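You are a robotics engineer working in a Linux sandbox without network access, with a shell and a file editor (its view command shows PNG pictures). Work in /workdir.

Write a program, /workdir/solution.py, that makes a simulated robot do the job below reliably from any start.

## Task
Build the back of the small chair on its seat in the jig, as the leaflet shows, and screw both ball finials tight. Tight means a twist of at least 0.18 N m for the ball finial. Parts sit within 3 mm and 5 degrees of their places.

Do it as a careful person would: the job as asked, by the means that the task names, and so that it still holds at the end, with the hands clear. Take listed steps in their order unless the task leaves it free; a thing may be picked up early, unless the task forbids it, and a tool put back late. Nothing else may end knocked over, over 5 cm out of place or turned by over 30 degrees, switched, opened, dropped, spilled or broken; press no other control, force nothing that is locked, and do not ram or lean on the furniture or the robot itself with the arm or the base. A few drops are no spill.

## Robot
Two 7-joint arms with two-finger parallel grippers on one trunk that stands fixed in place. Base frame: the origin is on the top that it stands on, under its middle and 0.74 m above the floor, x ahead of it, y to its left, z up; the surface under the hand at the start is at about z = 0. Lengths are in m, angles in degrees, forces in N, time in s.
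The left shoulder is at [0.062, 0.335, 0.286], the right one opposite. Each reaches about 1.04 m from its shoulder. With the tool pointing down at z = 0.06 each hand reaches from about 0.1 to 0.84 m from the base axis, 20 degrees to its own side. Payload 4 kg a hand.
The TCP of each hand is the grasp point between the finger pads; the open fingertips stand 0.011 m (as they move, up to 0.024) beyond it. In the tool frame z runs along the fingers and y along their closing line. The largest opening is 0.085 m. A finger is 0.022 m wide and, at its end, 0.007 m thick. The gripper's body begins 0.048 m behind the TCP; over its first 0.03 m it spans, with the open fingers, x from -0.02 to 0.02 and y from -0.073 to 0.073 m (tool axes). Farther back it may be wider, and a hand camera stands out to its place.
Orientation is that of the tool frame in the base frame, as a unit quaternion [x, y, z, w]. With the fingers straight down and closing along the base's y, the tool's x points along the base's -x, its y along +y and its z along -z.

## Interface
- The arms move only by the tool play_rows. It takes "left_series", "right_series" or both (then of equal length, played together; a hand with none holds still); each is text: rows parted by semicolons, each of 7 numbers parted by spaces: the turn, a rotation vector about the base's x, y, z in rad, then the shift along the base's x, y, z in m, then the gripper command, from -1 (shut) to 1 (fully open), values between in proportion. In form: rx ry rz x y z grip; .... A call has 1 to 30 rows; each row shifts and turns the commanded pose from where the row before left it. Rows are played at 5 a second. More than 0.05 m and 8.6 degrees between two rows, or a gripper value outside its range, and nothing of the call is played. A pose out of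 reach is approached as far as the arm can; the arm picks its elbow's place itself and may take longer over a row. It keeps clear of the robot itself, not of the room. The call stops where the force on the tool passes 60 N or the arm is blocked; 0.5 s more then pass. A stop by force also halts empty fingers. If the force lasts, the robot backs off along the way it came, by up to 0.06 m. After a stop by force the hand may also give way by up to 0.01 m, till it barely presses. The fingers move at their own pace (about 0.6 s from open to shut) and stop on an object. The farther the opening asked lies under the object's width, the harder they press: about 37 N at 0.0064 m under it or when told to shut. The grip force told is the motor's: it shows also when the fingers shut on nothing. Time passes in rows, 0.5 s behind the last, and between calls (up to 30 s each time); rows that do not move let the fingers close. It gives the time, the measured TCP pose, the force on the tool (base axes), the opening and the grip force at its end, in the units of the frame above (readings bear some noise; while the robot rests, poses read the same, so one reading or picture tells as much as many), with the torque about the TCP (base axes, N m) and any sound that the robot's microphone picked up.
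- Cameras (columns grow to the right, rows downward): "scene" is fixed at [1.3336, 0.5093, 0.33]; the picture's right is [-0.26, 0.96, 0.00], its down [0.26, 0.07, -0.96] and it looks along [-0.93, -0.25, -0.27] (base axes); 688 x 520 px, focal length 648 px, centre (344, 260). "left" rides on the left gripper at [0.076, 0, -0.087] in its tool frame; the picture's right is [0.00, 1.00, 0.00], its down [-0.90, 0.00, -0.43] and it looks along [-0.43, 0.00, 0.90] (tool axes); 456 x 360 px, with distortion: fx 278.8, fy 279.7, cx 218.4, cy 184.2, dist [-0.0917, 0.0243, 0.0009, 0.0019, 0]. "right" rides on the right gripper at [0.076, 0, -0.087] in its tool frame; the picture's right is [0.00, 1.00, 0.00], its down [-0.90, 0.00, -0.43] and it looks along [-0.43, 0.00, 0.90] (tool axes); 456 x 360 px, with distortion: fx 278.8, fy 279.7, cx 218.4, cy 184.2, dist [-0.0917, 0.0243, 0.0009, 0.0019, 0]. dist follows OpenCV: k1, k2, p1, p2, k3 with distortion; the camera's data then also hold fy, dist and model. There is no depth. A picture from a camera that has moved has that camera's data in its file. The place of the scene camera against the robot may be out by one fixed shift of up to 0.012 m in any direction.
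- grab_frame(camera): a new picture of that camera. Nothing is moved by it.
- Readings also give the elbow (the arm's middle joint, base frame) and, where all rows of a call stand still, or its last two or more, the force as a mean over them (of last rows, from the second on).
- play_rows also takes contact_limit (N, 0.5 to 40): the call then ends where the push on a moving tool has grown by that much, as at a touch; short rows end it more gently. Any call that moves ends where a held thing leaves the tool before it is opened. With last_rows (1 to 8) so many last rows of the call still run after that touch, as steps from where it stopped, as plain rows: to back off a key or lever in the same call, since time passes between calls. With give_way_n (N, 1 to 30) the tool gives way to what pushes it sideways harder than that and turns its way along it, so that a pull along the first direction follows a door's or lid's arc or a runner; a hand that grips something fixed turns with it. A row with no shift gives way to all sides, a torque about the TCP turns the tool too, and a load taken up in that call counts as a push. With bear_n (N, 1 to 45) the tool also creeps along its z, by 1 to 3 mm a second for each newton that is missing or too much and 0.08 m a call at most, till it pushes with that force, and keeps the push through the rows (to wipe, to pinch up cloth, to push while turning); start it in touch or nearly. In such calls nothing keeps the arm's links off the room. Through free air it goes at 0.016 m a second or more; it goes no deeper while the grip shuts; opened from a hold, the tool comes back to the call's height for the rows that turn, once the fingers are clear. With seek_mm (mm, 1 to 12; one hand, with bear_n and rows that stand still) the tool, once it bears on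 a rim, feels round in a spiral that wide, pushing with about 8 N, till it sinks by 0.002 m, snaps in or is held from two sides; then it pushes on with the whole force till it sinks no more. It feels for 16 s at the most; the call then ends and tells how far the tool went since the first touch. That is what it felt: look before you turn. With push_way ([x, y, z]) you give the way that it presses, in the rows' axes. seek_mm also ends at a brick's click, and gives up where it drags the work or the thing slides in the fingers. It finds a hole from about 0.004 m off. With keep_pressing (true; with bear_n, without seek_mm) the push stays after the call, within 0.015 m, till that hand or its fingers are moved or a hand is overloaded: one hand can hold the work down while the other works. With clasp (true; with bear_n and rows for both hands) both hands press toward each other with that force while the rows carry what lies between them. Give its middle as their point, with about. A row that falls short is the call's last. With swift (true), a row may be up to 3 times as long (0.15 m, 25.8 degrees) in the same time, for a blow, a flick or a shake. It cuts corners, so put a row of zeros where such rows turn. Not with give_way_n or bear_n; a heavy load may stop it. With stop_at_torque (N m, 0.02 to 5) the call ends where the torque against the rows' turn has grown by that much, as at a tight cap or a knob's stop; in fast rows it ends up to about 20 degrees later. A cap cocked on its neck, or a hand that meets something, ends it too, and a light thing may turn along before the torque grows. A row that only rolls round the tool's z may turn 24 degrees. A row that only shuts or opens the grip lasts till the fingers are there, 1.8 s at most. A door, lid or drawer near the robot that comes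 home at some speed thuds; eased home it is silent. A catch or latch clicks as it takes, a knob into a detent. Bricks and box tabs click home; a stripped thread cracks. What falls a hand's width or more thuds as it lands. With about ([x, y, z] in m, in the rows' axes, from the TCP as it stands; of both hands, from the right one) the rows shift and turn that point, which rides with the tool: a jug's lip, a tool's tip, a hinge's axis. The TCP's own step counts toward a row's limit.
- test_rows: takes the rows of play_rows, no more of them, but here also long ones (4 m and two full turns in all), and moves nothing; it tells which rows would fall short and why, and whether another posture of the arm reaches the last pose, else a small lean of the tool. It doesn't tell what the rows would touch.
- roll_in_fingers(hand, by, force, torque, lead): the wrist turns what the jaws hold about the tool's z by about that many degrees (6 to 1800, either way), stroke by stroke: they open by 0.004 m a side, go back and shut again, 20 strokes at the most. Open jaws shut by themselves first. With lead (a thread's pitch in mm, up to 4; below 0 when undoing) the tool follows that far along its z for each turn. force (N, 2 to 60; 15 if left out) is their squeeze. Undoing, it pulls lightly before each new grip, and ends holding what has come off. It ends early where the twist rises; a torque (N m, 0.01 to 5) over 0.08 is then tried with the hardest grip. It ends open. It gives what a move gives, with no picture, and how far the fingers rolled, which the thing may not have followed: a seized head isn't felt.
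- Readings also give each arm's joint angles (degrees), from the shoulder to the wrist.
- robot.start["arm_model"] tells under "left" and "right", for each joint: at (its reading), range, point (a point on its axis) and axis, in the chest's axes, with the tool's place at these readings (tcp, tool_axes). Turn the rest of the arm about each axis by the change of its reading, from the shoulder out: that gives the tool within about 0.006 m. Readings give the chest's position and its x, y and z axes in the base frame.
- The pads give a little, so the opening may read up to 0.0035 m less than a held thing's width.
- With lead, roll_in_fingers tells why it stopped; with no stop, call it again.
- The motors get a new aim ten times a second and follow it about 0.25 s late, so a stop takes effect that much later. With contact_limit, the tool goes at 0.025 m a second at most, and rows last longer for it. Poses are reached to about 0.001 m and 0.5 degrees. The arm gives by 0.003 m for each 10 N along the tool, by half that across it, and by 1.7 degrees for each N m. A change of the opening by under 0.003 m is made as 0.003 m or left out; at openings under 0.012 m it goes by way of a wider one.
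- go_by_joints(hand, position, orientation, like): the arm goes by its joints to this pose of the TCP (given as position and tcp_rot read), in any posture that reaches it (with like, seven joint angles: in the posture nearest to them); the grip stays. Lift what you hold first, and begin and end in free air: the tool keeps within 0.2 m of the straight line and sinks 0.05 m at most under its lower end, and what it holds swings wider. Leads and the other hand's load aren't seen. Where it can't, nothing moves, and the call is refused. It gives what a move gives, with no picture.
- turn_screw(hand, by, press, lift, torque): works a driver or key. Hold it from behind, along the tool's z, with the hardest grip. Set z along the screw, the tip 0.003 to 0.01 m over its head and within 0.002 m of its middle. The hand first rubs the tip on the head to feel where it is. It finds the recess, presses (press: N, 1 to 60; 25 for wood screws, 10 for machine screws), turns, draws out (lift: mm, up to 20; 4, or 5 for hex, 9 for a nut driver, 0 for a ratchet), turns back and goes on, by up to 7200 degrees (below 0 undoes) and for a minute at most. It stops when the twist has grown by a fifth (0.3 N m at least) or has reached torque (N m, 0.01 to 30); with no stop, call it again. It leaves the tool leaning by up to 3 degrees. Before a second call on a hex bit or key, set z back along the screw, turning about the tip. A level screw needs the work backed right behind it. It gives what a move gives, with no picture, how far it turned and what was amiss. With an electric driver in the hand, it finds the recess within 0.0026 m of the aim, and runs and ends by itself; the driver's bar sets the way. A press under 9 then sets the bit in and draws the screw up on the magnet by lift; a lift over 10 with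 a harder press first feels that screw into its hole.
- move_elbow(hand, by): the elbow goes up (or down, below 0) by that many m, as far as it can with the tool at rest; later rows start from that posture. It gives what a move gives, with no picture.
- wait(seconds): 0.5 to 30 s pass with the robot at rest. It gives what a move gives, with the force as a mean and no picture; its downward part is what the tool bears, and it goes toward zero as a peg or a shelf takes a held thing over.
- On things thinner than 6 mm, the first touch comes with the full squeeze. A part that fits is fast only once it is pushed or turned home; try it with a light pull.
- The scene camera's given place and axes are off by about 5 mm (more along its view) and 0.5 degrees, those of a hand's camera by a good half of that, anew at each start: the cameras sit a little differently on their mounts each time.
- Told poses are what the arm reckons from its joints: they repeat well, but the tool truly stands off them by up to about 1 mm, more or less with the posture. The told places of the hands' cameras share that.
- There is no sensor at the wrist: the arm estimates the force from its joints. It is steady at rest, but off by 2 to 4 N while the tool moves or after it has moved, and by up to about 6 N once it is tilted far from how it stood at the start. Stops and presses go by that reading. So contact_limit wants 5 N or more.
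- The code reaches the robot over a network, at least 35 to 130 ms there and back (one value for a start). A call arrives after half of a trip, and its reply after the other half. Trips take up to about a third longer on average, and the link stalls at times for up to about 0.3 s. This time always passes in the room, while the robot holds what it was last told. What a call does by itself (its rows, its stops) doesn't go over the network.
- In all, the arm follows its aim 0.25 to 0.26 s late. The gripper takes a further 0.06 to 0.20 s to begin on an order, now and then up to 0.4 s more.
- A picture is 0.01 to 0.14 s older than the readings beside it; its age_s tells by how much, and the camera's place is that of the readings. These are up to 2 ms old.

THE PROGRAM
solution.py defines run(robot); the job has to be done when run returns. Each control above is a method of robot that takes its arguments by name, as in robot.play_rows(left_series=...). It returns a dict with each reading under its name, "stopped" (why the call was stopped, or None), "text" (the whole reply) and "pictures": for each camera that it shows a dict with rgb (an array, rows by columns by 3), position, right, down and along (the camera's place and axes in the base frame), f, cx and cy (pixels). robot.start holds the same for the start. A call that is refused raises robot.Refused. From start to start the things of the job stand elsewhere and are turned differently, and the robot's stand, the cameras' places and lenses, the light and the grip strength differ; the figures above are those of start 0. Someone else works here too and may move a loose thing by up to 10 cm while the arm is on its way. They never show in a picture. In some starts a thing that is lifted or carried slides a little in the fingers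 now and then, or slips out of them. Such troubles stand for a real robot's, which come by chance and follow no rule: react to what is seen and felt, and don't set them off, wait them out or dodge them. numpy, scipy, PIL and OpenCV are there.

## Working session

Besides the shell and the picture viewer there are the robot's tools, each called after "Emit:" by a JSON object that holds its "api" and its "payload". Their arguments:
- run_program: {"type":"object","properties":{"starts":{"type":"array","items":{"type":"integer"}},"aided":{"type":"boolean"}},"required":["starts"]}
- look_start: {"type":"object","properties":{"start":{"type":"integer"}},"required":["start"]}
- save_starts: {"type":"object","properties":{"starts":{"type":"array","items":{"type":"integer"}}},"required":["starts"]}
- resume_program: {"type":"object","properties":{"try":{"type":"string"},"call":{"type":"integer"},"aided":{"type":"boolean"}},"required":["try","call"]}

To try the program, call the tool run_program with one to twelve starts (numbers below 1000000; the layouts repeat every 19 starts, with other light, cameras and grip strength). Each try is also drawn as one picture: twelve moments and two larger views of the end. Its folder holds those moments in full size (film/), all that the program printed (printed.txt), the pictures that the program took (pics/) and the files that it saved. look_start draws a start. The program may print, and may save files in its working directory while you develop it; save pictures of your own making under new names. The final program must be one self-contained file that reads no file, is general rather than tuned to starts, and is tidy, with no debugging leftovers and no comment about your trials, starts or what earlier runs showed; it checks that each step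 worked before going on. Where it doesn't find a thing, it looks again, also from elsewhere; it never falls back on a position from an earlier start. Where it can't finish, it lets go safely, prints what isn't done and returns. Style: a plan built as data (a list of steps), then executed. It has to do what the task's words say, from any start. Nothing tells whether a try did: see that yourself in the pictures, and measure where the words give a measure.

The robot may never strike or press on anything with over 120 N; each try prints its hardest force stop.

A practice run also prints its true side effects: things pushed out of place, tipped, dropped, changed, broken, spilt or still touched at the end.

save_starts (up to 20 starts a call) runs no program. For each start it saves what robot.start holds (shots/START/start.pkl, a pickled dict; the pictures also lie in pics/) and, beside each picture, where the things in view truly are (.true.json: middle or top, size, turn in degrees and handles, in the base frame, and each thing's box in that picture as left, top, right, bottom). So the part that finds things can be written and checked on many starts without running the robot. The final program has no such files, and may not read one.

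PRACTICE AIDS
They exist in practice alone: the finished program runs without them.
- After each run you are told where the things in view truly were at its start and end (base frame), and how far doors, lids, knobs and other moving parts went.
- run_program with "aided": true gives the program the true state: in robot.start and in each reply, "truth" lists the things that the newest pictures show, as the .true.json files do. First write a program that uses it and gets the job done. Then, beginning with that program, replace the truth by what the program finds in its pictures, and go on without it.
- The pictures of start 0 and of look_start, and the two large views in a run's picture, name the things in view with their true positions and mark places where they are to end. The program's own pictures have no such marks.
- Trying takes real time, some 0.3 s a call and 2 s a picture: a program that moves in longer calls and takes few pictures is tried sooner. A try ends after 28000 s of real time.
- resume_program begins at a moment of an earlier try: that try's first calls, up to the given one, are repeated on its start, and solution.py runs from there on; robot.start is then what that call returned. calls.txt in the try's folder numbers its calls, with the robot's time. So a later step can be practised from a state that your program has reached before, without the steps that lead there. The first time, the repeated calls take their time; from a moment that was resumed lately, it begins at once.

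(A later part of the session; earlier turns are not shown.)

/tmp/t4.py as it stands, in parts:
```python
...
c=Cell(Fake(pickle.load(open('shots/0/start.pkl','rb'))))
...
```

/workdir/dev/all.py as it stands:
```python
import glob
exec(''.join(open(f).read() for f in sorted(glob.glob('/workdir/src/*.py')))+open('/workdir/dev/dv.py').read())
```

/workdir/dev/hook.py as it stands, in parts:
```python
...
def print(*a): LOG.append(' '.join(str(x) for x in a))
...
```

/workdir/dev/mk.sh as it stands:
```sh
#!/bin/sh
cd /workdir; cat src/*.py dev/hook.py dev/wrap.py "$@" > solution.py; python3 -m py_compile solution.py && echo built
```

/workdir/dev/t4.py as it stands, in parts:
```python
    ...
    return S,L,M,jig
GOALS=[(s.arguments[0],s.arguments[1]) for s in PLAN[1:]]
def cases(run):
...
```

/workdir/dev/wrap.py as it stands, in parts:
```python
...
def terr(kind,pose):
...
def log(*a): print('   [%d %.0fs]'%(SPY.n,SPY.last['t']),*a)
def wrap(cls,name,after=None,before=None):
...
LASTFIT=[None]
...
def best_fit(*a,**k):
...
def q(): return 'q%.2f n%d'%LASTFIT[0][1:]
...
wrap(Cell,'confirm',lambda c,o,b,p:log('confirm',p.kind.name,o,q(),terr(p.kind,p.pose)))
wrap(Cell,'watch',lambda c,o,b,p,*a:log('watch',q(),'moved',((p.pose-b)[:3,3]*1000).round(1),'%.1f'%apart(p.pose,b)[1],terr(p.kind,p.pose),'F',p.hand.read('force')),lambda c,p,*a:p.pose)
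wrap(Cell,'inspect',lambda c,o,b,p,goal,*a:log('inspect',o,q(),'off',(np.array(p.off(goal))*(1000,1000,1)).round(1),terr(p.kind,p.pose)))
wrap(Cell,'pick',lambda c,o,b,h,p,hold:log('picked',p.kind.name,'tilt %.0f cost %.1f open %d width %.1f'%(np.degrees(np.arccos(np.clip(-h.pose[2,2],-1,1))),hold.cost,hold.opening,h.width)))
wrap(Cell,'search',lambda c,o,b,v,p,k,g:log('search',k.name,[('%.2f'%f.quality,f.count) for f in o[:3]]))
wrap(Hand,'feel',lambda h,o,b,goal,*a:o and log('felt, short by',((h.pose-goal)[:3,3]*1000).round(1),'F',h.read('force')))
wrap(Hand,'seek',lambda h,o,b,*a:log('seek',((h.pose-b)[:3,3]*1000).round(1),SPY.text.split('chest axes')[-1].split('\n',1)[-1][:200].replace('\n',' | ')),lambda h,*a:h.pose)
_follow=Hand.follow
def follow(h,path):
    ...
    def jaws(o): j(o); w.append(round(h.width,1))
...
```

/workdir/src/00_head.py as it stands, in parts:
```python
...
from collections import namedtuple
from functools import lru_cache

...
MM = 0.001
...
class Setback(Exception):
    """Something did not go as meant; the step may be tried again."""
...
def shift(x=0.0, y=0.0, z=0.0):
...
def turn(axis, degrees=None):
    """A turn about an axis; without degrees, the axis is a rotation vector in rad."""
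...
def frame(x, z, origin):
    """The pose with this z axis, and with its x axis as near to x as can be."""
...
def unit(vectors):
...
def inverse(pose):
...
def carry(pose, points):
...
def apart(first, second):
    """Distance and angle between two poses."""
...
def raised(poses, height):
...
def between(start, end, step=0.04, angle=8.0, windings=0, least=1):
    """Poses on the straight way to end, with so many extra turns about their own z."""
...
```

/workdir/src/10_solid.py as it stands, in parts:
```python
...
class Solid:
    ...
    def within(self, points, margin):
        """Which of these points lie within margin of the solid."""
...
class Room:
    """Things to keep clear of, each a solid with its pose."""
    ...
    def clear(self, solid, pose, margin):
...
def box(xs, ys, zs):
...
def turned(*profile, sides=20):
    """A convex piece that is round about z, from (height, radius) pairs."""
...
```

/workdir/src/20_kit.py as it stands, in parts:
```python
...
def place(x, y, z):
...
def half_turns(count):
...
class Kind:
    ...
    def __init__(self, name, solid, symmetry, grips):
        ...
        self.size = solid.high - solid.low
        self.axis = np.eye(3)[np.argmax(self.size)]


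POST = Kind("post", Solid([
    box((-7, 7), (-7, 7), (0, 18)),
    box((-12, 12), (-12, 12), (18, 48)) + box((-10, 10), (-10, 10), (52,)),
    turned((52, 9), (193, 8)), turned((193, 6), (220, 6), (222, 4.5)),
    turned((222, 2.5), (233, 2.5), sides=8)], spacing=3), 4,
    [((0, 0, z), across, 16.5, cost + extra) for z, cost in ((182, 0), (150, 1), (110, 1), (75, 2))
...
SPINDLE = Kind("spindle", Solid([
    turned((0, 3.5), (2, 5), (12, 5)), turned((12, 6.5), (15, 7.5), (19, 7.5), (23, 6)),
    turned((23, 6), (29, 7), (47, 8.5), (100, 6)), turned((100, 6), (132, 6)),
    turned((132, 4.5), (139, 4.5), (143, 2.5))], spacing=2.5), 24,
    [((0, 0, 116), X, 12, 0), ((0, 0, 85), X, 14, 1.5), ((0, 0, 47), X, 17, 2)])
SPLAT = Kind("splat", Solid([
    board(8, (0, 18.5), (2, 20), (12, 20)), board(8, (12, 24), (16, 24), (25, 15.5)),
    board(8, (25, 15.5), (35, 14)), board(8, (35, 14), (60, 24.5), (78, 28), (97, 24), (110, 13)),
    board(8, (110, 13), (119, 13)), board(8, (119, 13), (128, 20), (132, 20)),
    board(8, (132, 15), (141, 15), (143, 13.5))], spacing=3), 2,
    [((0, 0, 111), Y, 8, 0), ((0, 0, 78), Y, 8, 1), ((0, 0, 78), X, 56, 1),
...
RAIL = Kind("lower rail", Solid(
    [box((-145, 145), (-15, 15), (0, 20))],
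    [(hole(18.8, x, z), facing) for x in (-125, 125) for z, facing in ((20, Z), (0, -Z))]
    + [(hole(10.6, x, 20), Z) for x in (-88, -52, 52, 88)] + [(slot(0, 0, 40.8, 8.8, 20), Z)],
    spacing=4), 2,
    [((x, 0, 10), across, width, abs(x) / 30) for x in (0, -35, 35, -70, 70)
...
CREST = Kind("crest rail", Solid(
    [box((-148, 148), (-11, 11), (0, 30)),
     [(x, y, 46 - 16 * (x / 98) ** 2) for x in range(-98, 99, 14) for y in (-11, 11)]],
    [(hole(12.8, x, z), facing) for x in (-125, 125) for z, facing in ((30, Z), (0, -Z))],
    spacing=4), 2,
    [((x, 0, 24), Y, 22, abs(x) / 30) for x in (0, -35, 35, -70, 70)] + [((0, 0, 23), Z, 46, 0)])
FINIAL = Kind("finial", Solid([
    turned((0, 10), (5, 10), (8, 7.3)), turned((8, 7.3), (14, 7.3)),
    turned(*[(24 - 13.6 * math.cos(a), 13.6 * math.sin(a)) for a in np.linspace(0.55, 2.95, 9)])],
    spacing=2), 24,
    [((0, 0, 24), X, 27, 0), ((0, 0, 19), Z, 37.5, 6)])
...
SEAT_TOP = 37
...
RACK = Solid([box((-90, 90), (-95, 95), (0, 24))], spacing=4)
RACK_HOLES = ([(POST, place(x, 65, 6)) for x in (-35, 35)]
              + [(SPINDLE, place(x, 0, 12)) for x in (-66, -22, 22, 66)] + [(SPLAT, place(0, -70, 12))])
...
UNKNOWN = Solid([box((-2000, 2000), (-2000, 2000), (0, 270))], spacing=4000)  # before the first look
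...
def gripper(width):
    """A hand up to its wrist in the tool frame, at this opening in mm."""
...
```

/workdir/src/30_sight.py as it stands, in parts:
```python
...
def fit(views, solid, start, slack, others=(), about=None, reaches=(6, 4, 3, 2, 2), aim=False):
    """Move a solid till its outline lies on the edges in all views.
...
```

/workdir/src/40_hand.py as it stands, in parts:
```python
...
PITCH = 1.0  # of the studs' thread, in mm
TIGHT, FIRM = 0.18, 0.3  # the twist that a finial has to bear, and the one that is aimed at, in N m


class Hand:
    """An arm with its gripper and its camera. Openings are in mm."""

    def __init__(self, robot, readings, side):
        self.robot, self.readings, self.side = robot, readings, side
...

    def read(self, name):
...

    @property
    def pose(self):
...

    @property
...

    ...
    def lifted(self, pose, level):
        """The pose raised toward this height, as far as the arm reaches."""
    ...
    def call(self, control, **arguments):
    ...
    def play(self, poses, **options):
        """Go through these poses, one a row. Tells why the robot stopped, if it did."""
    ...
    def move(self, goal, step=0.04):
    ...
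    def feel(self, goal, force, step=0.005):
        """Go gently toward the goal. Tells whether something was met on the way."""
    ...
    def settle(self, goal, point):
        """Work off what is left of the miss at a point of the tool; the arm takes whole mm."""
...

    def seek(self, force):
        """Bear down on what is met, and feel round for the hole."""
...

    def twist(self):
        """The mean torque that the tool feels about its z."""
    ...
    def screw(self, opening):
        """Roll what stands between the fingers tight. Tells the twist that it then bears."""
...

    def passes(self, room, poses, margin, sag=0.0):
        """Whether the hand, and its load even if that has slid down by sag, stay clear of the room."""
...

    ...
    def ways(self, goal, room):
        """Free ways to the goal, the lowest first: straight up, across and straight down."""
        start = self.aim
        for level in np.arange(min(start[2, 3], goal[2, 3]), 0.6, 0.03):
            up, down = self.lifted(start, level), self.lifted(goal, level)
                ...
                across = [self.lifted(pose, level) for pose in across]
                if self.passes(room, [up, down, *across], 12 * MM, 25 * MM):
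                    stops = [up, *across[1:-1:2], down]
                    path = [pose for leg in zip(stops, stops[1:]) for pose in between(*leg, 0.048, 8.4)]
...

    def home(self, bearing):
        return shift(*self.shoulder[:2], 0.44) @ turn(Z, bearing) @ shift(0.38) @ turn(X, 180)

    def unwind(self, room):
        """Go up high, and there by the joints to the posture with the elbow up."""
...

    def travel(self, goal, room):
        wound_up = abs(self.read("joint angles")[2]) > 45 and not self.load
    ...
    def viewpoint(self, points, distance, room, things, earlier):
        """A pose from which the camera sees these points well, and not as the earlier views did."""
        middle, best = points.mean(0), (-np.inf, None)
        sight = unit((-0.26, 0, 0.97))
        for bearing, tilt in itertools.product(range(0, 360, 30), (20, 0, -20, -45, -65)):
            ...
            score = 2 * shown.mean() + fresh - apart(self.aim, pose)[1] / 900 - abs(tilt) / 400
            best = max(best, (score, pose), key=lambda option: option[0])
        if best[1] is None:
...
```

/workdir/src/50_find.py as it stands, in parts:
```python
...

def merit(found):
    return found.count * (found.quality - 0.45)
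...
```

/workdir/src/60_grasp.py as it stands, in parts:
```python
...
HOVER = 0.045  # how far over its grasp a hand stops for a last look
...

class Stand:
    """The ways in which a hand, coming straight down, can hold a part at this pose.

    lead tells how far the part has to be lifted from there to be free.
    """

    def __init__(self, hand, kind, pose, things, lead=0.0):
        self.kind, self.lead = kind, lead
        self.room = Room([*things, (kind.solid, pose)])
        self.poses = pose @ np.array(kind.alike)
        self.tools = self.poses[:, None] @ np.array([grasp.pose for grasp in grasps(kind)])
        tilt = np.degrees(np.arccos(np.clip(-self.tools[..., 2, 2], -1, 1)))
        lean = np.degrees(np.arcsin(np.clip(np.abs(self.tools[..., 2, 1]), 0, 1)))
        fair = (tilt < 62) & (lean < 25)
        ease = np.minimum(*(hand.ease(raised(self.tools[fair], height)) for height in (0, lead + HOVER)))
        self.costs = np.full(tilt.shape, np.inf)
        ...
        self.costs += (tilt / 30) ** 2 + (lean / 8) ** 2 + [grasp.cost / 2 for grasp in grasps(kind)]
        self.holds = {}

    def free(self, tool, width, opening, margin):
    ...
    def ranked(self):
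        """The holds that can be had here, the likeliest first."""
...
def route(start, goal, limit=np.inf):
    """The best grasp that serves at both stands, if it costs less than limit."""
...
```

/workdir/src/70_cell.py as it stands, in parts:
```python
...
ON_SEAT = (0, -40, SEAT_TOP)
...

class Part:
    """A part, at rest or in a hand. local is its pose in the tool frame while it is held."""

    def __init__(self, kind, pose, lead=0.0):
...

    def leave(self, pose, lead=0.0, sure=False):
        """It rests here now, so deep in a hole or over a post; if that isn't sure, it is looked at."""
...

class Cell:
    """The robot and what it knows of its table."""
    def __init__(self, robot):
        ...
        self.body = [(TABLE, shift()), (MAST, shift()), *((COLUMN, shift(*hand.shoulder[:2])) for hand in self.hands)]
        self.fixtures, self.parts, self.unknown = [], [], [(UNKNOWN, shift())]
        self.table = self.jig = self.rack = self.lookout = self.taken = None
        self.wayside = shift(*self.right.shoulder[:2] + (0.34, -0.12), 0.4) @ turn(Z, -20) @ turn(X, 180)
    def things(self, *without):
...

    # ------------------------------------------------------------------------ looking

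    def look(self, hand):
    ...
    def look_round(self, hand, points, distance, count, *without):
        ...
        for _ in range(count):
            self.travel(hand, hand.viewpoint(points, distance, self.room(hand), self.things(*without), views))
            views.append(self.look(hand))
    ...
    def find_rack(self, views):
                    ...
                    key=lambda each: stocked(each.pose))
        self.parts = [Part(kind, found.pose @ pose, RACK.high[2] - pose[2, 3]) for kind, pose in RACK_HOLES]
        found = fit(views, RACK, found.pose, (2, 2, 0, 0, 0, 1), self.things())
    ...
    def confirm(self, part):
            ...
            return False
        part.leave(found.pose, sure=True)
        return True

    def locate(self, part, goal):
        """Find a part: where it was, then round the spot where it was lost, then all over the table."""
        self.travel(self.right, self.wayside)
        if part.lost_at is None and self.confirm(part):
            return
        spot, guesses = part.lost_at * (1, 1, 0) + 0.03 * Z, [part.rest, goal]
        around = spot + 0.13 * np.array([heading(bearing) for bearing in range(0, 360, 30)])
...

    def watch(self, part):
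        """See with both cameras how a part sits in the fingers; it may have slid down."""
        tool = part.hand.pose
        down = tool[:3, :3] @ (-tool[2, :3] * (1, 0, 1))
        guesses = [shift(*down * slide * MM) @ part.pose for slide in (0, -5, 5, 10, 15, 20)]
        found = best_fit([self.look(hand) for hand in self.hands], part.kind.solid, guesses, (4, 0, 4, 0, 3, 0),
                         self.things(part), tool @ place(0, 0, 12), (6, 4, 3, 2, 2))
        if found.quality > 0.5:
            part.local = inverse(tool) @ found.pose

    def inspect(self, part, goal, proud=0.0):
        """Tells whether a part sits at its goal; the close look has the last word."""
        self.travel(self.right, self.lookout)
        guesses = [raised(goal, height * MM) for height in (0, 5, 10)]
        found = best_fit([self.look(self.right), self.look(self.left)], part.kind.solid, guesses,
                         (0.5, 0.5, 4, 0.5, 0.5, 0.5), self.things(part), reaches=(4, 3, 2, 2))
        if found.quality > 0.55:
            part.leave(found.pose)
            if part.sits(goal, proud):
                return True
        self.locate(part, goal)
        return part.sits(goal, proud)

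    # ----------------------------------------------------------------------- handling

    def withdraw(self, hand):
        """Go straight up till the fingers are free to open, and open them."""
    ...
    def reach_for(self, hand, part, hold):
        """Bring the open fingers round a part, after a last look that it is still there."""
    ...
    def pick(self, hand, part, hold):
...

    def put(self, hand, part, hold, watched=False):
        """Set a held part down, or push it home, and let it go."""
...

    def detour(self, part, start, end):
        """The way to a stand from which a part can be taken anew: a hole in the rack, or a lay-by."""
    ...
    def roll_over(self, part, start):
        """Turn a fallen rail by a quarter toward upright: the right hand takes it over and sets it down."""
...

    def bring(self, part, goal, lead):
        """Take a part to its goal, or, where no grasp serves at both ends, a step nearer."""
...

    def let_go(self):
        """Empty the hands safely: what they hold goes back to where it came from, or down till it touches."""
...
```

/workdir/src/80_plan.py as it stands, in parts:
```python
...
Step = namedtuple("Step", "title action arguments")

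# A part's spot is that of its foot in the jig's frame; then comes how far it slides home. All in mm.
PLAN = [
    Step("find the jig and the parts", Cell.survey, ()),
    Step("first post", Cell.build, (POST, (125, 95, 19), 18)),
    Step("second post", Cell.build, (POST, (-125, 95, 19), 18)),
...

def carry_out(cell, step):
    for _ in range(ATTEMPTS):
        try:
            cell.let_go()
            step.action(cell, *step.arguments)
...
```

View /tmp/m.png

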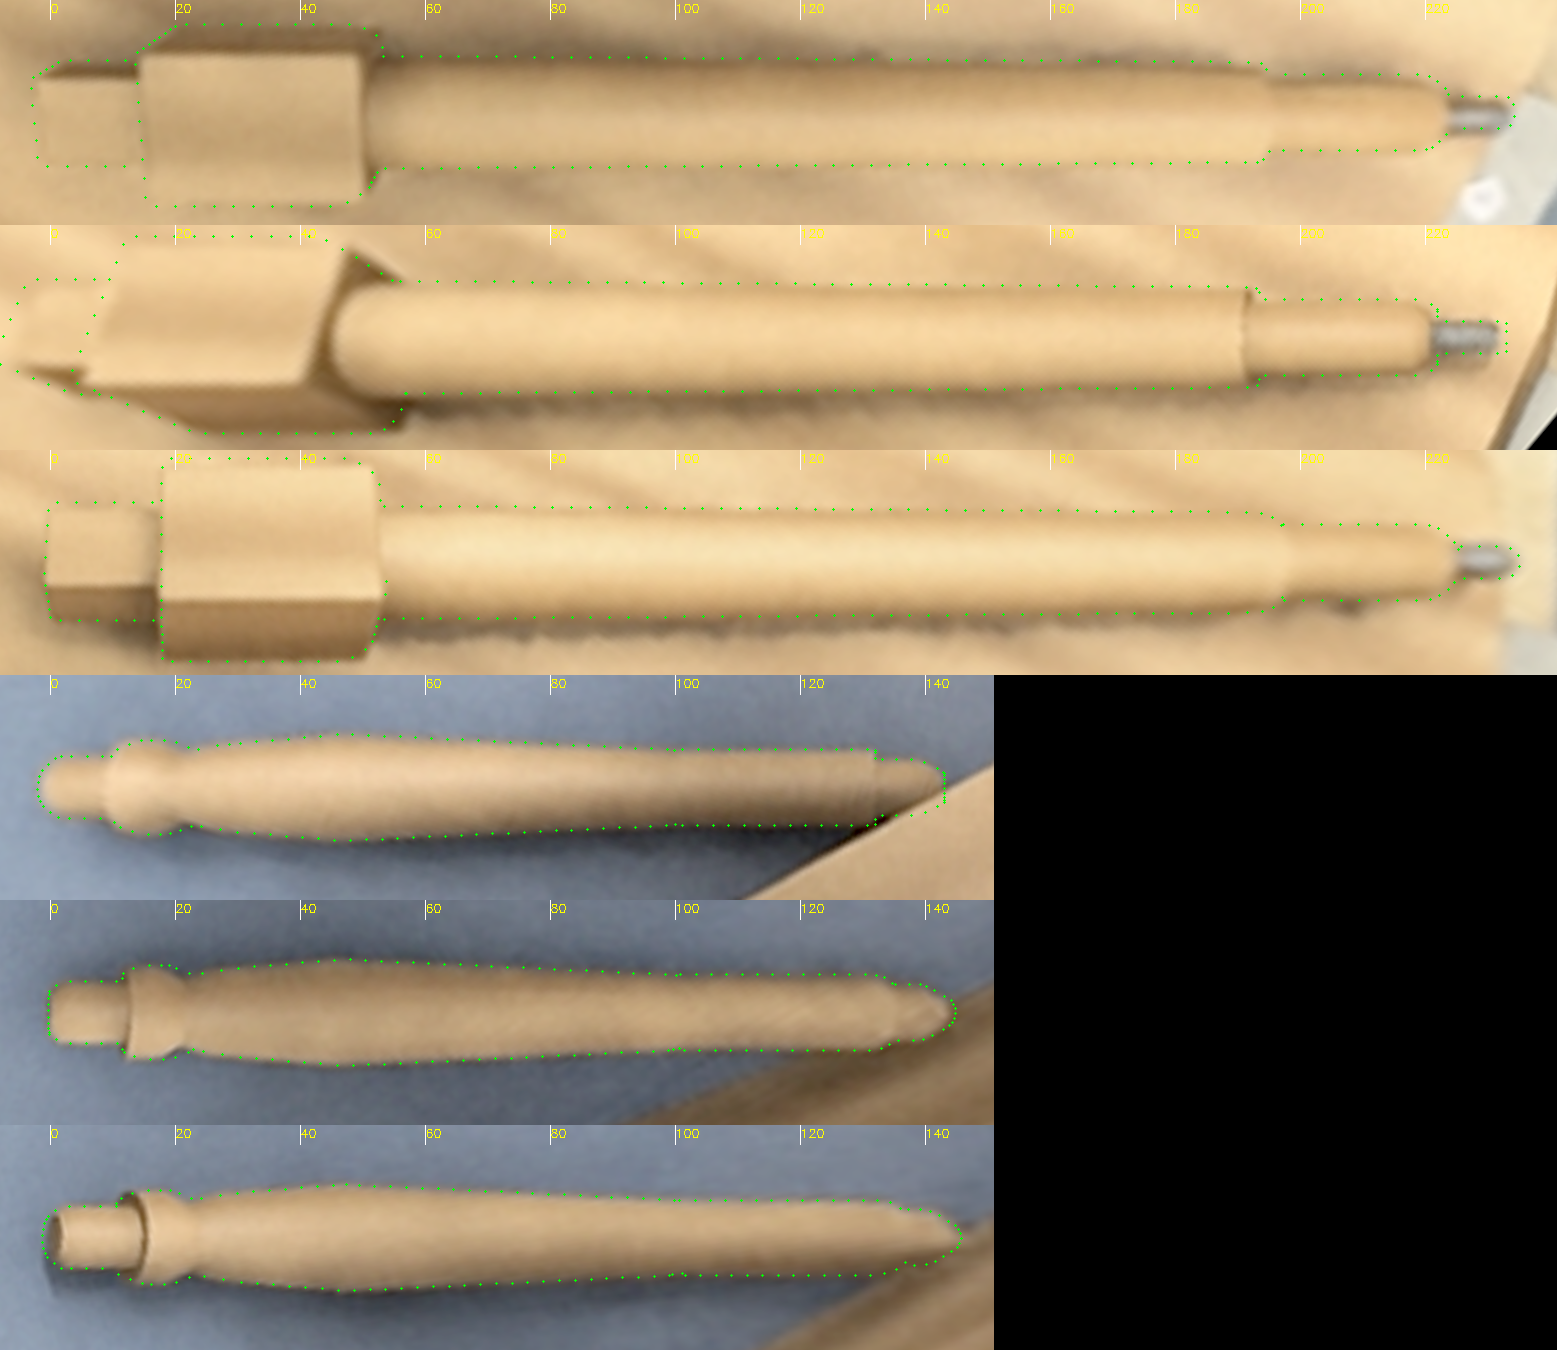

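```bash
cd /workdir; python3 - <<'E'
def sub(f,*pairs):
    s=open(f).read()
    for a,b in pairs:
        if isinstance(a,tuple):
            i=s.index(a[0]); j=s.index(a[1],i) if a[1] else len(s); s=s[:i]+b+s[j:]
        else:
            assert s.count(a)==1,(f,a,s.count(a)); s=s.replace(a,b)
    open(f,'w').write(s)
open('dev/ed.py','w').write('''def sub(f,*pairs):
    f='/workdir/'+f; s=open(f).read()
    for a,b in pairs:
        if isinstance(a,tuple):
            i=s.index(a[0]); j=s.index(a[1],i) if a[1] else len(s); s=s[:i]+b+s[j:]
        else:
            assert s.count(a)==1,(f,a,s.count(a)); s=s.replace(a,b)
    open(f,'w').write(s)
''')
sub('src/20_kit.py',
('''    box((-12, 12), (-12, 12), (18, 48)) + box((-10, 10), (-10, 10), (52,)),
''','''    box((-12, 12), (-12, 12), (18, 52)),
'''),
('turned((12, 6.5), (15, 7.5), (19, 7.5), (23, 6))','turned((12, 7.5), (18, 7.5), (23, 6))'),
('''        self.axis = np.eye(3)[np.argmax(self.size)]
''','''        self.axis = np.eye(3)[np.argmax(self.size)]
        self.ends = solid.middle + np.outer((-0.5, 0.5), self.size * self.axis)
        faces = ConvexHull(solid.corners - solid.middle).equations
        plumb = -faces[:, :3] * faces[:, 3:]
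        self.beds = faces[(plumb @ faces[:, :3].T + faces[:, 3]).max(1) < 1e-5, :3]  # the sides it can lie on
'''))
sub('src/40_hand.py',
(('TIGHT, FIRM','\n\n\nclass Hand'),'''FIRM, PROOF = 0.3, 0.2  # the twist that a finial is given, and the one that it is then tried with, in N m'''),
(('    def seek(','    def passes('),'''    def screw(self):
        """Roll what stands between the fingers tight. Tells whether it then bears the proof twist."""
        for _ in range(5):
            reply = self.call("roll_in_fingers", hand=self.side, by=1800, force=15, lead=PITCH, torque=FIRM)
            self.aim = self.pose
            if reply["stopped"]:
                break
        self.jaws(0)
        return bool(self.play(between(self.aim, self.aim @ turn(Z, 24), angle=1.5), stop_at_torque=PROOF))

'''),
('''        start = self.aim
        for level''','''        start, step = self.aim, 0.024 if self.load else 0.048
        for level'''),
('12 * MM, 25 * MM):','12 * MM, 30 * MM):'),
(('                    stops = [up,','\n    def home('),'''                    stops = [up, *(across[:-1] if self.load else across[1:-1:2]), down]
                    path = [pose for leg in zip(stops, stops[1:]) for pose in between(*leg, step, 8.4)]
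                    yield [*between(start, up, step), up, *path, down, *between(down, goal, step)]

    def go(self, goal, room):
        """Take the first free way that the arm can follow. Tells whether there was one."""
        distance, angle = apart(self.pose, goal)
        if distance < 2 * MM and angle < 1:
            return True
        way = next(filter(self.reaches, itertools.islice(self.ways(goal, room), 3)), None)
        if way:
            self.follow(way)
        return bool(way)
'''),
(('    def travel(','        sight = unit'),'''    def viewpoints(self, points, distance, room, things, earlier):
        """Poses from which the camera sees these points, and not as the earlier views did; the best first."""
        middle, options = points.mean(0), []
'''),
(('            best = max(best, (score',None),'''            options.append((score, pose))
        return [pose for _, pose in sorted(options, key=lambda option: -option[0])]
'''))
sub('src/60_grasp.py',
(('class Stand:','        self.room ='),'''class Stand:
    """The ways in which a hand, coming straight down, can hold a part at this pose.

    lead tells how far the part has to be lifted from there to be out of its hole, or off its posts.
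    Poses of the tool near the shunned ones cost more.
    """

    def __init__(self, hand, kind, pose, things, shunned):
        room = Room(things)
        lead = next((rise for rise in range(250) if room.clear(kind.solid, raised(pose, rise * MM), -0.3 * MM)), 0)
        self.kind, self.lead = kind, lead * MM * (lead > 2)
'''),
('for height in (0, lead + HOVER)','for height in (0, self.lead + HOVER)'),
('''        self.holds = {}
''','''        for tool in shunned:
            self.costs += 5 * ((np.linalg.norm(self.tools[..., :3, 3] - tool[:3, 3], axis=-1) < 0.02)
                               & ((self.tools[..., :3, :3] * tool[:3, :3]).sum((-1, -2)) > 2.8))
        self.holds = {}
'''))
sub('src/50_find.py',
('''def merit(found):''','''def bedded(kind, pose):
    """The nearest pose in which a part lies flat on the table or the seat."""
    sides = kind.beds @ pose[:3, :3].T
    middle = shift(*carry(pose, kind.solid.middle))
    flat = middle @ turn(np.cross(sides[np.argmin(sides[:, 2])], -Z)) @ inverse(middle) @ pose
    lowest = carry(flat, kind.solid.corners)[:, 2].min()
    return raised(flat, min(-lowest, SEAT_TOP * MM - lowest, key=abs))


def merit(found):'''))
sub('src/70_cell.py',
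(('\n\nclass Part:','    @property'),'''
# Where a part is tried when it misses its hole: in mm across and along the closing line, the likeliest first.
PECKS = sorted(itertools.product((0, 2.5, -2.5, 5, -5), (0, 2.5, -2.5)), key=lambda at: math.hypot(at[0], 1.4 * at[1]))
ON_RIM = (0, 5.5)  # where it surely misses


class Part:
    """A part, at rest or in a hand. local is its pose in the tool frame while it is held."""

    def __init__(self, kind, pose, sure=False):
        self.kind, self.hand, self.local, self.built = kind, None, None, False
        self.leave(pose, sure)

'''),
(('    def leave(','class Cell:'),'''    def leave(self, pose, sure=False):
        """It rests here now; if that isn't sure, it is looked at before it is touched."""
        if self.kind.round and abs(pose[2, 2]) < 0.95:
            pose = frame(np.cross(Z, pose[:3, 2]), pose[:3, 2], pose[:3, 3])
        if self.hand:
            self.hand.load = None
        self.hand, self.rest, self.sure, self.lost_at = None, pose, sure, None

    def lose(self):
        spot = carry(self.pose, self.kind.solid.middle)
        self.leave(self.rest)
        self.lost_at = spot

    def off(self, goal):
        """How far it is from a goal: sideways, upward (at its worse end) and in angle."""
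        goal = min(goal @ np.array(self.kind.alike), key=lambda pose: apart(pose, self.pose)[1])
        miss = carry(self.pose, self.kind.ends) - carry(goal, self.kind.ends)
        angle = math.degrees(math.acos(min(self.pose[2, 2], 1))) if self.kind.round else apart(goal, self.pose)[1]
        return np.linalg.norm(miss.mean(0)[:2]), miss[np.argmax(np.abs(miss[:, 2])), 2], angle

    def sits(self, goal, thread=0.0):
        """Whether it is in its place, or has no more than its thread to go."""
        sideways, upward, angle = self.off(goal)
        return (sideways < (4.5 if thread else 3) * MM and angle < (12 if thread else 5)
                and -4.5 * MM < upward < 2.5 * MM + thread)


'''),
('''self.fixtures, self.parts, self.unknown = [], [], [(UNKNOWN, shift())]
        self.table =''','''self.fixtures, self.parts, self.shunned, self.unknown = [], [], [], [(UNKNOWN, shift())]
        self.table ='''),
(('    def travel(','    # ------------------------------------------------------------------------ looking'),'''    def stand(self, hand, part, pose, *extra):
        return Stand(hand, part.kind, pose, [*self.things(part), *extra], self.shunned)

    def travel(self, hand, *goals):
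        """Bring a hand to the first goal that it can reach. If need be, the right arm makes way."""
        def arrives():
            room = self.room(hand)
            return any(hand.go(goal, room) for goal in goals)

        if abs(hand.read("joint angles")[2]) > 45 and not hand.load:
            hand.unwind(self.room(hand))
        if arrives():
            return
        if hand is self.left and not self.right.load:
            self.travel(self.right, self.wayside)
            if arrives():
                return
        hand.unwind(self.room(hand))
        if not arrives():
            raise Setback(f"the {hand.side} hand finds no free way")

'''),
('''self.travel(hand, hand.viewpoint(points, distance, self.room(hand), self.things(*without), views))''',
 '''self.travel(hand, *hand.viewpoints(points, distance, self.room(hand), self.things(*without), views)[:6])'''),
('Part(kind, found.pose @ pose, RACK.high[2] - pose[2, 3])','Part(kind, found.pose @ pose, sure=True)'),
(('        part.leave(found.pose, sure=True)\n        return True','    def locate('),'''        part.leave(found.pose, sure=True)
        flat = bedded(kind, part.pose)
        if np.abs(carry(flat, solid.corners) - carry(part.pose, solid.corners)).max() < 4 * MM:
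            lying = fit(views, solid, flat, (2, 2, 0, 0, 0, 3), self.things(part), shift(*carry(flat, solid.middle)))
            if lying.quality > found.quality - 0.15:
                part.leave(lying.pose, sure=True)
        return True

'''),
(('    def watch(','    # ----------------------------------------------------------------------- handling'),'''    def watch(self, part):
        """See with both cameras whether a part has slid or swung in the fingers, by more than they may err."""
        tool, kind = part.hand.pose, part.kind
        down = unit(tool[:3, :3] @ (-tool[2, :3] * (1, 0, 1)))
        guesses = [shift(*down * slide * MM) @ part.pose for slide in range(-5, 50, 5)]
        found = best_fit([self.look(hand) for hand in self.hands], kind.solid, guesses, (4, 0, 4, 0, 3, 0),
                         self.things(part), tool @ place(0, 0, 12), (6, 4, 3, 2, 2))
        moves = carry(found.pose, kind.ends) - carry(part.pose, kind.ends)
        slide = down * (moves.mean(0) @ down)
        if found.quality > 0.5 and np.linalg.norm(moves - slide, axis=1).max() > 4 * MM:
            part.local = inverse(tool) @ found.pose
        elif found.quality > 0.5 and np.linalg.norm(slide) > 3 * MM:
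            part.local = inverse(tool) @ shift(*slide) @ part.pose

    def inspect(self, part, goal, thread=0.0):
        """See where a part is that was left at its goal: at a glance, and closely if there is any doubt."""
        self.travel(self.right, self.lookout)
        guesses = [raised(goal, height * MM) for height in (0, 5, 10)]
        found = best_fit([self.look(self.right), self.look(self.left)], part.kind.solid, guesses,
                         (0.5, 0.5, 4, 0.5, 0.5, 0.5), self.things(part), reaches=(4, 3, 2, 2))
        if found.quality > 0.55:
            part.leave(found.pose, sure=True)
        if not (part.sure and part.sits(goal, thread)):
            self.locate(part, goal)

'''),
(('    def put(','    def detour('),'''    def lower(self, hand, part, hold, aside):
        """Bring a held part down, so far aside of its goal, till it bears. Tells how high it then stands."""
        def height():
            return part.pose[2, 3] - hold.pose[2, 3]

        tool = hold.pose @ inverse(part.local)
        tool[:3, 3] += (aside[0] * np.cross(tool[:3, 1], Z) + aside[1] * tool[:3, 1]) * MM
        over = hand.lifted(tool, tool[2, 3] + hold.lead + min(height() + 4 * MM, HOVER))
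        hand.move(raised(hand.aim, over[2, 3] - hand.aim[2, 3]), 0.008)
        hand.move(over)
        hand.settle(over, part.local[:3, 3])
        bottom = raised(hand.aim, -height() - 0.03)
        hand.feel(bottom, 9 if hold.lead else 6, 0.003)
        if hold.lead > 0.01 and height() < hold.lead - 3 * MM:
            hand.feel(bottom, 18, 0.003)
        return height()

    def insert(self, hand, part, hold):
        """Peck round till a part goes in: down to its goal's height, or deeper than the rim by its lead."""
        rim = -np.inf
        for aside in [ON_RIM] * bool(0 < hold.lead < 0.01) + PECKS + PECKS[:1]:
            height = self.lower(hand, part, hold, aside)
            rim = max(rim, height)
            if (not hold.lead or abs(height) < min(hold.lead - 5 * MM, 5 * MM)
                    or rim - height > 0.8 * hold.lead - 0.7 * MM):
                return True
        return False

    def put(self, hand, part, hold, watched=False):
        """Set a held part down, or push it home, and let it go."""
        for _ in range(2):
            tool = hold.pose @ inverse(part.local)
            self.travel(hand, hand.lifted(tool, tool[2, 3] + hold.lead + HOVER))
            if watched:
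                self.travel(self.right, self.lookout)
                self.watch(part)
            if self.insert(hand, part, hold):
                break
        else:
            raise Setback(f"the {part.kind.name} does not go in")
        part.leave(hold.pose)
        hand.jaws(hold.opening)
        self.withdraw(hand)

    def free_holes(self, part):
        """The stands that the rack has free for a part."""
        room = Room([thing for thing in self.things(part) if thing[0] is not RACK])
        return [self.stand(self.left, part, self.rack @ pose) for kind, pose in RACK_HOLES
                if kind is part.kind and room.clear(kind.solid, self.rack @ pose, 2 * MM)]

    def lay_bys(self, hand, part, lying, spot):
        """The stands in which a part, turned like this, lies clear at a spot on the table or the seat."""
        solid, room = part.kind.solid, Room(self.things(part))
        lying = lying @ shift(*-solid.middle)
        lying = raised(lying, -carry(lying, solid.corners)[:, 2].min())
        poses = [self.jig @ place(*spot) @ yaw @ lying for yaw in half_turns(12)]
        return [self.stand(hand, part, pose) for pose in poses
                if room.clear(solid, raised(pose, 0.011), 0.01) and (
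                    np.abs(carry(inverse(self.jig) @ pose, solid.corners)[:, 1]).max() < 0.13 if spot is ON_SEAT
                    else self.table.within(carry(pose, solid.corners), -0.04).all())]

'''),
(('    def bring(','    def let_go('),'''    @contextmanager
    def trying(self, part, hold):
        """If what follows fails, other than by a slip, this pose of the tool is shunned from then on."""
        try:
            yield
        except Setback:
            if part.lost_at is None:
                self.shunned.append(hold.pose @ hold.grasp.pose)
            raise

    def bring(self, part, goal):
        """Take a part to its goal, or, where no grasp serves at both ends, a step nearer."""
        start = self.stand(self.left, part, part.pose, (self.right.solid, self.right.pose))
        end = self.stand(self.left, part, goal, (self.right.solid, self.lookout))
        way = route(start, end)
        direct = way.cost < np.inf
        if not direct:
            self.travel(self.right, self.wayside)
            start = self.stand(self.left, part, part.pose)
            if part.kind.axis[0] and part.pose[2, 2] < 0.7:
                self.roll_over(part, start)
                return False
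            way = self.detour(part, start, end)
        if not way.take:
            part.sure = False
            raise Setback(f"there is no way to grasp the {part.kind.name}")
        with self.trying(part, way.take):
            self.pick(self.left, part, way.take)
        with self.trying(part, way.give):
            self.put(self.left, part, way.give, watched=direct)
        return direct

    def set_in(self, part, goal, thread=0.0):
        """Get a part to sit at its goal, or by its thread's length over it."""
        for _ in range(6):
            if not part.sure:
                self.locate(part, goal)
            if part.sits(goal, thread):
                return
            if self.bring(part, raised(goal, thread)):
                self.inspect(part, goal, thread)
        raise Setback(f"the {part.kind.name} does not come to sit in its place")

    # -------------------------------------------------------------------------- steps

    def next_part(self, kind, goal):
        """The loose part of this kind that is to be found again, or else the nearest."""
        return min((part for part in self.parts if part.kind is kind and not part.built),
                   key=lambda part: (part.lost_at is None, apart(part.pose, goal)[0]))

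    def build(self, kind, spot):
        goal = self.jig @ place(*spot)
        part = self.next_part(kind, goal)
        self.set_in(part, goal)
        part.leave(goal, sure=True)
        part.built = True

    def screw_on(self, kind, spot, thread):
        goal, hand = self.jig @ place(*spot), self.left
        part = self.next_part(kind, goal)
        self.set_in(part, goal, thread * MM)
        hold = next(self.stand(hand, part, raised(goal, np.clip(part.off(goal)[1], 0, thread * MM))).ranked(), None)
        if not hold:
            raise Setback(f"the {kind.name} is out of reach")
        with self.trying(part, hold):
            self.reach_for(hand, part, hold)
            tight = hand.screw()
            hand.jaws(hold.opening)
            self.withdraw(hand)
            self.inspect(part, goal)
            if not (tight and part.sits(goal)):
                raise Setback(f"the {kind.name} is not tight")
        part.leave(goal, sure=True)
        part.built = True

    def check(self):
        """Look the whole back over once more."""
        self.travel(self.right, self.wayside)
        views = self.look_round(self.left, np.vstack([carry(part.pose, part.kind.ends) for part in self.parts]), 0.38, 3)
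        for part in self.parts:
            found = fit(views, part.kind.solid, part.pose, (1, 1, 3, 1, 1, 1), self.things(part))
            if found.quality < 0.5 or not Part(part.kind, found.pose).sits(part.pose):
                raise Setback(f"a {part.kind.name} is not seen in its place")

'''))
sub('src/00_head.py',('from functools','from contextlib import contextmanager\nfrom functools'))
sub('src/80_plan.py',
("# A part's spot is that of its foot in the jig's frame; then comes how far it slides home. All in mm.","# A part's spot is that of its foot in the jig's frame; for a finial, its thread's length follows. All in mm."),
(('    Step("first post"','\n\n\ndef carry_out'),'''    Step("first post", Cell.build, (POST, (125, 95, 19))),
    Step("second post", Cell.build, (POST, (-125, 95, 19))),
    Step("lower rail", Cell.build, (RAIL, (0, 95, 71))),
    Step("first spindle", Cell.build, (SPINDLE, (88, 95, 79))),
    Step("second spindle", Cell.build, (SPINDLE, (52, 95, 79))),
    Step("third spindle", Cell.build, (SPINDLE, (-52, 95, 79))),
    Step("fourth spindle", Cell.build, (SPINDLE, (-88, 95, 79))),
    Step("splat", Cell.build, (SPLAT, (0, 95, 79))),
    Step("crest rail", Cell.build, (CREST, (0, 95, 212))),
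    Step("first finial", Cell.screw_on, (FINIAL, (125, 95, 242), 6)),
    Step("second finial", Cell.screw_on, (FINIAL, (-125, 95, 242), 6)),
    Step("look the back over", Cell.check, ()),
]
ATTEMPTS = 8'''))
sub('dev/wrap.py',
("wrap(Hand,'feel',lambda h,o,b,goal,*a:o and log('felt, short by',((h.pose-goal)[:3,3]*1000).round(1),'F',h.read('force')))\n","wrap(Cell,'lower',lambda c,o,b,h,p,hold,a:log('lower',a,'h %.1f of %.0f'%(o*1000,hold.lead*1000),'w %.1f'%h.width))\nwrap(Hand,'screw',lambda h,o,b:log('screw',o,'q7 %.0f'%h.read('joint angles')[6],'w %.1f'%h.width))\n"),
(("wrap(Hand,'seek'","_follow="),""),
("log('inspect',o,q()","log('inspect',q()"),
("log('watch',q(),'moved',((p.pose-b)[:3,3]*1000).round(1),'%.1f'%apart(p.pose,b)[1],terr(p.kind,p.pose),'F',p.hand.read('force'))","log('watch',q(),'seen',((LASTFIT[0].pose-b)[:3,3]*1000).round(1),'%.1f'%apart(LASTFIT[0].pose,b)[1],'MOVED' if apart(p.pose,b)[0]>1e-4 else '',terr(p.kind,p.pose))"))
E
cat dev/t3.py | head -50
```

```text
exec(open('dev/all.py').read())
import json,sys
class Fake:
    class Refused(Exception): pass
    def __init__(s,st): s.start=st
def cell_for(i):
    st=pickle.load(open(f'shots/{i}/start.pkl','rb'))
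    TR={}
    for f in glob.glob(f'shots/{i}/**/*.true.json',recursive=True):
        j=json.load(open(f)); j=j if isinstance(j,list) else j.get('things',j)
        for t in j: TR[(t['name'],tuple(t['centre']))]=t
    TR=list(TR.values()); c=Cell(Fake(st)); 
    p=min((np.array(t['centre']) for t in tru(TR,'post')),key=lambda c:c[0])
    c.jig=seat_true([dict(name='seat',centre=p+carry(turn(Z,45),(0.35,-0.09,0)))]); c.rack=c.jig@place(-315,25,0)
    lf=tru(TR,'leaflet')[0]; c.fixtures=[(JIG,c.jig),(RACK,c.rack),(LEAFLET,shift(*lf['centre'][:2])@turn(Z,lf['yaw']))]
    c.parts=[Part(k,c.rack@p,RACK.high[2]-p[2,3]) for k,p in RACK_HOLES]+[Part(kind_of(t['name']),true_pose(t)) for t in TR if kind_of(t['name']) in (RAIL,CREST,FINIAL)]
    c.table=Solid([carry(c.jig,np.array(box((-0.7,0.7),(-0.2,0.5),(-0.05,0.3))))/MM],spacing=1000); c.unknown=[]; room=Room(c.things())
    back=carry(c.jig,(0,.095,.17))
    for aside in sorted(range(-60, 61, 10), key=abs):
        sight = unit(c.jig[:3, :3] @ heading(90 + aside) - 0.36 * Z)
        c.lookout = frame(np.cross(Z, sight), sight, back - 0.4 * sight) @ turn(X, -8) @ inverse(CAMERA)
        if c.right.ease(c.lookout) > 18 and c.right.passes(room, [c.lookout], 0.03): break
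    else: aside=None
    c.aside=aside
    return c
def desc(h):
    T=h.pose@h.grasp.pose; return 't%.0f c%.1f'%(np.degrees(np.arccos(-T[2,2].clip(-1,1))),h.cost)
if __name__=='__main__':
  for i in eval(sys.argv[1]):
    c=cell_for(i); out=[]; t0=time.time()
    for step in PLAN[1:]:
        kind,spot,lead=step.arguments[:3]; goal=c.jig@place(*spot)
        try: part=c.next_part(kind)
        except StopIteration: out.append('missing'); continue
        th=c.things(part)
        start=Stand(c.left,kind,part.pose,th+[(gripper(85),c.lookout)]*int(part.lead>0),part.lead); end=Stand(c.left,kind,raised(goal,0.006*(kind is FINIAL)),th+[(gripper(85),c.lookout)],lead*MM)
        w=route(start,end)
        if w.take: 
            if w.cost>0.01: out.append('%s(%s>%s)'%(kind.name[:4],desc(w.take),desc(w.give)))
        else:
            w=c.detour(part,start,end)
            out.append('%s VIA %s'%(kind.name,w.take and (desc(w.take),desc(w.give),w.take.grasp.width,(carry(inverse(c.jig),w.give.pose[:3,3])*1000).round(-1))))
        part.leave(goal); part.built=True
    print(i,c.aside,*out,'%.0fs'%(time.time()-t0))
```

```bash
cd /workdir; python3 - <<'E'
exec(open('dev/ed.py').read())
sub('dev/t3.py',("Part(k,c.rack@p,RACK.high[2]-p[2,3])","Part(k,c.rack@p,True)"),("PLAN[1:]","PLAN[1:-1]"),("kind,spot,lead=step.arguments[:3]","kind,spot=step.arguments[:2]"),("c.next_part(kind)","c.next_part(kind,goal)"),("except StopIteration","except ValueError"),
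(("        start=Stand(","        w=route"),"        start=c.stand(c.left,part,part.pose,*[(gripper(85),c.lookout)]*part.sure); end=c.stand(c.left,part,raised(goal,0.006*(kind is FINIAL)),(gripper(85),c.lookout))\n        if i==0: print(kind.name,start.lead,end.lead,len(kind.beds))\n"))
sub('dev/t4.py',("PLAN[1:]]","PLAN[1:-1]]"))
E
python3 dev/t3.py "[0,2,11]"; dev/mk.sh
```

```text
post 0.018000000000000002 0.018000000000000002 16
post 0.018000000000000002 0.018000000000000002 16
lower rail 0.0 0.181 12
spindle 0.012 0.012 76
spindle 0.012 0.012 76
spindle 0.012 0.012 76
spindle 0.012 0.012 76
splat 0.012 0.012 32
crest rail 0.0 0.04 28
finial 0.0 0.004 116
finial 0.0 0.004 116
0 -20 lowe(t0 c0.2>t0 c0.4) finial VIA ('t7 c1.2', 't0 c0.2', 27, array([280., -20.,  10.])) fini(t23 c0.8>t60 c4.2) 1s
2 -20 lowe(t0 c0.2>t0 c0.4) fini(t38 c1.8>t45 c2.5) fini(t27 c5.7>t60 c5.3) 0s
11 -20 lowe(t0 c0.2>t0 c0.4) finial VIA ('t17 c6.2', 't0 c1.0', 27, array([280., -20.,  10.])) finial VIA ('t7 c0.3', 't0 c0.2', 27, array([280., -20.,  10.])) 2s
built
```

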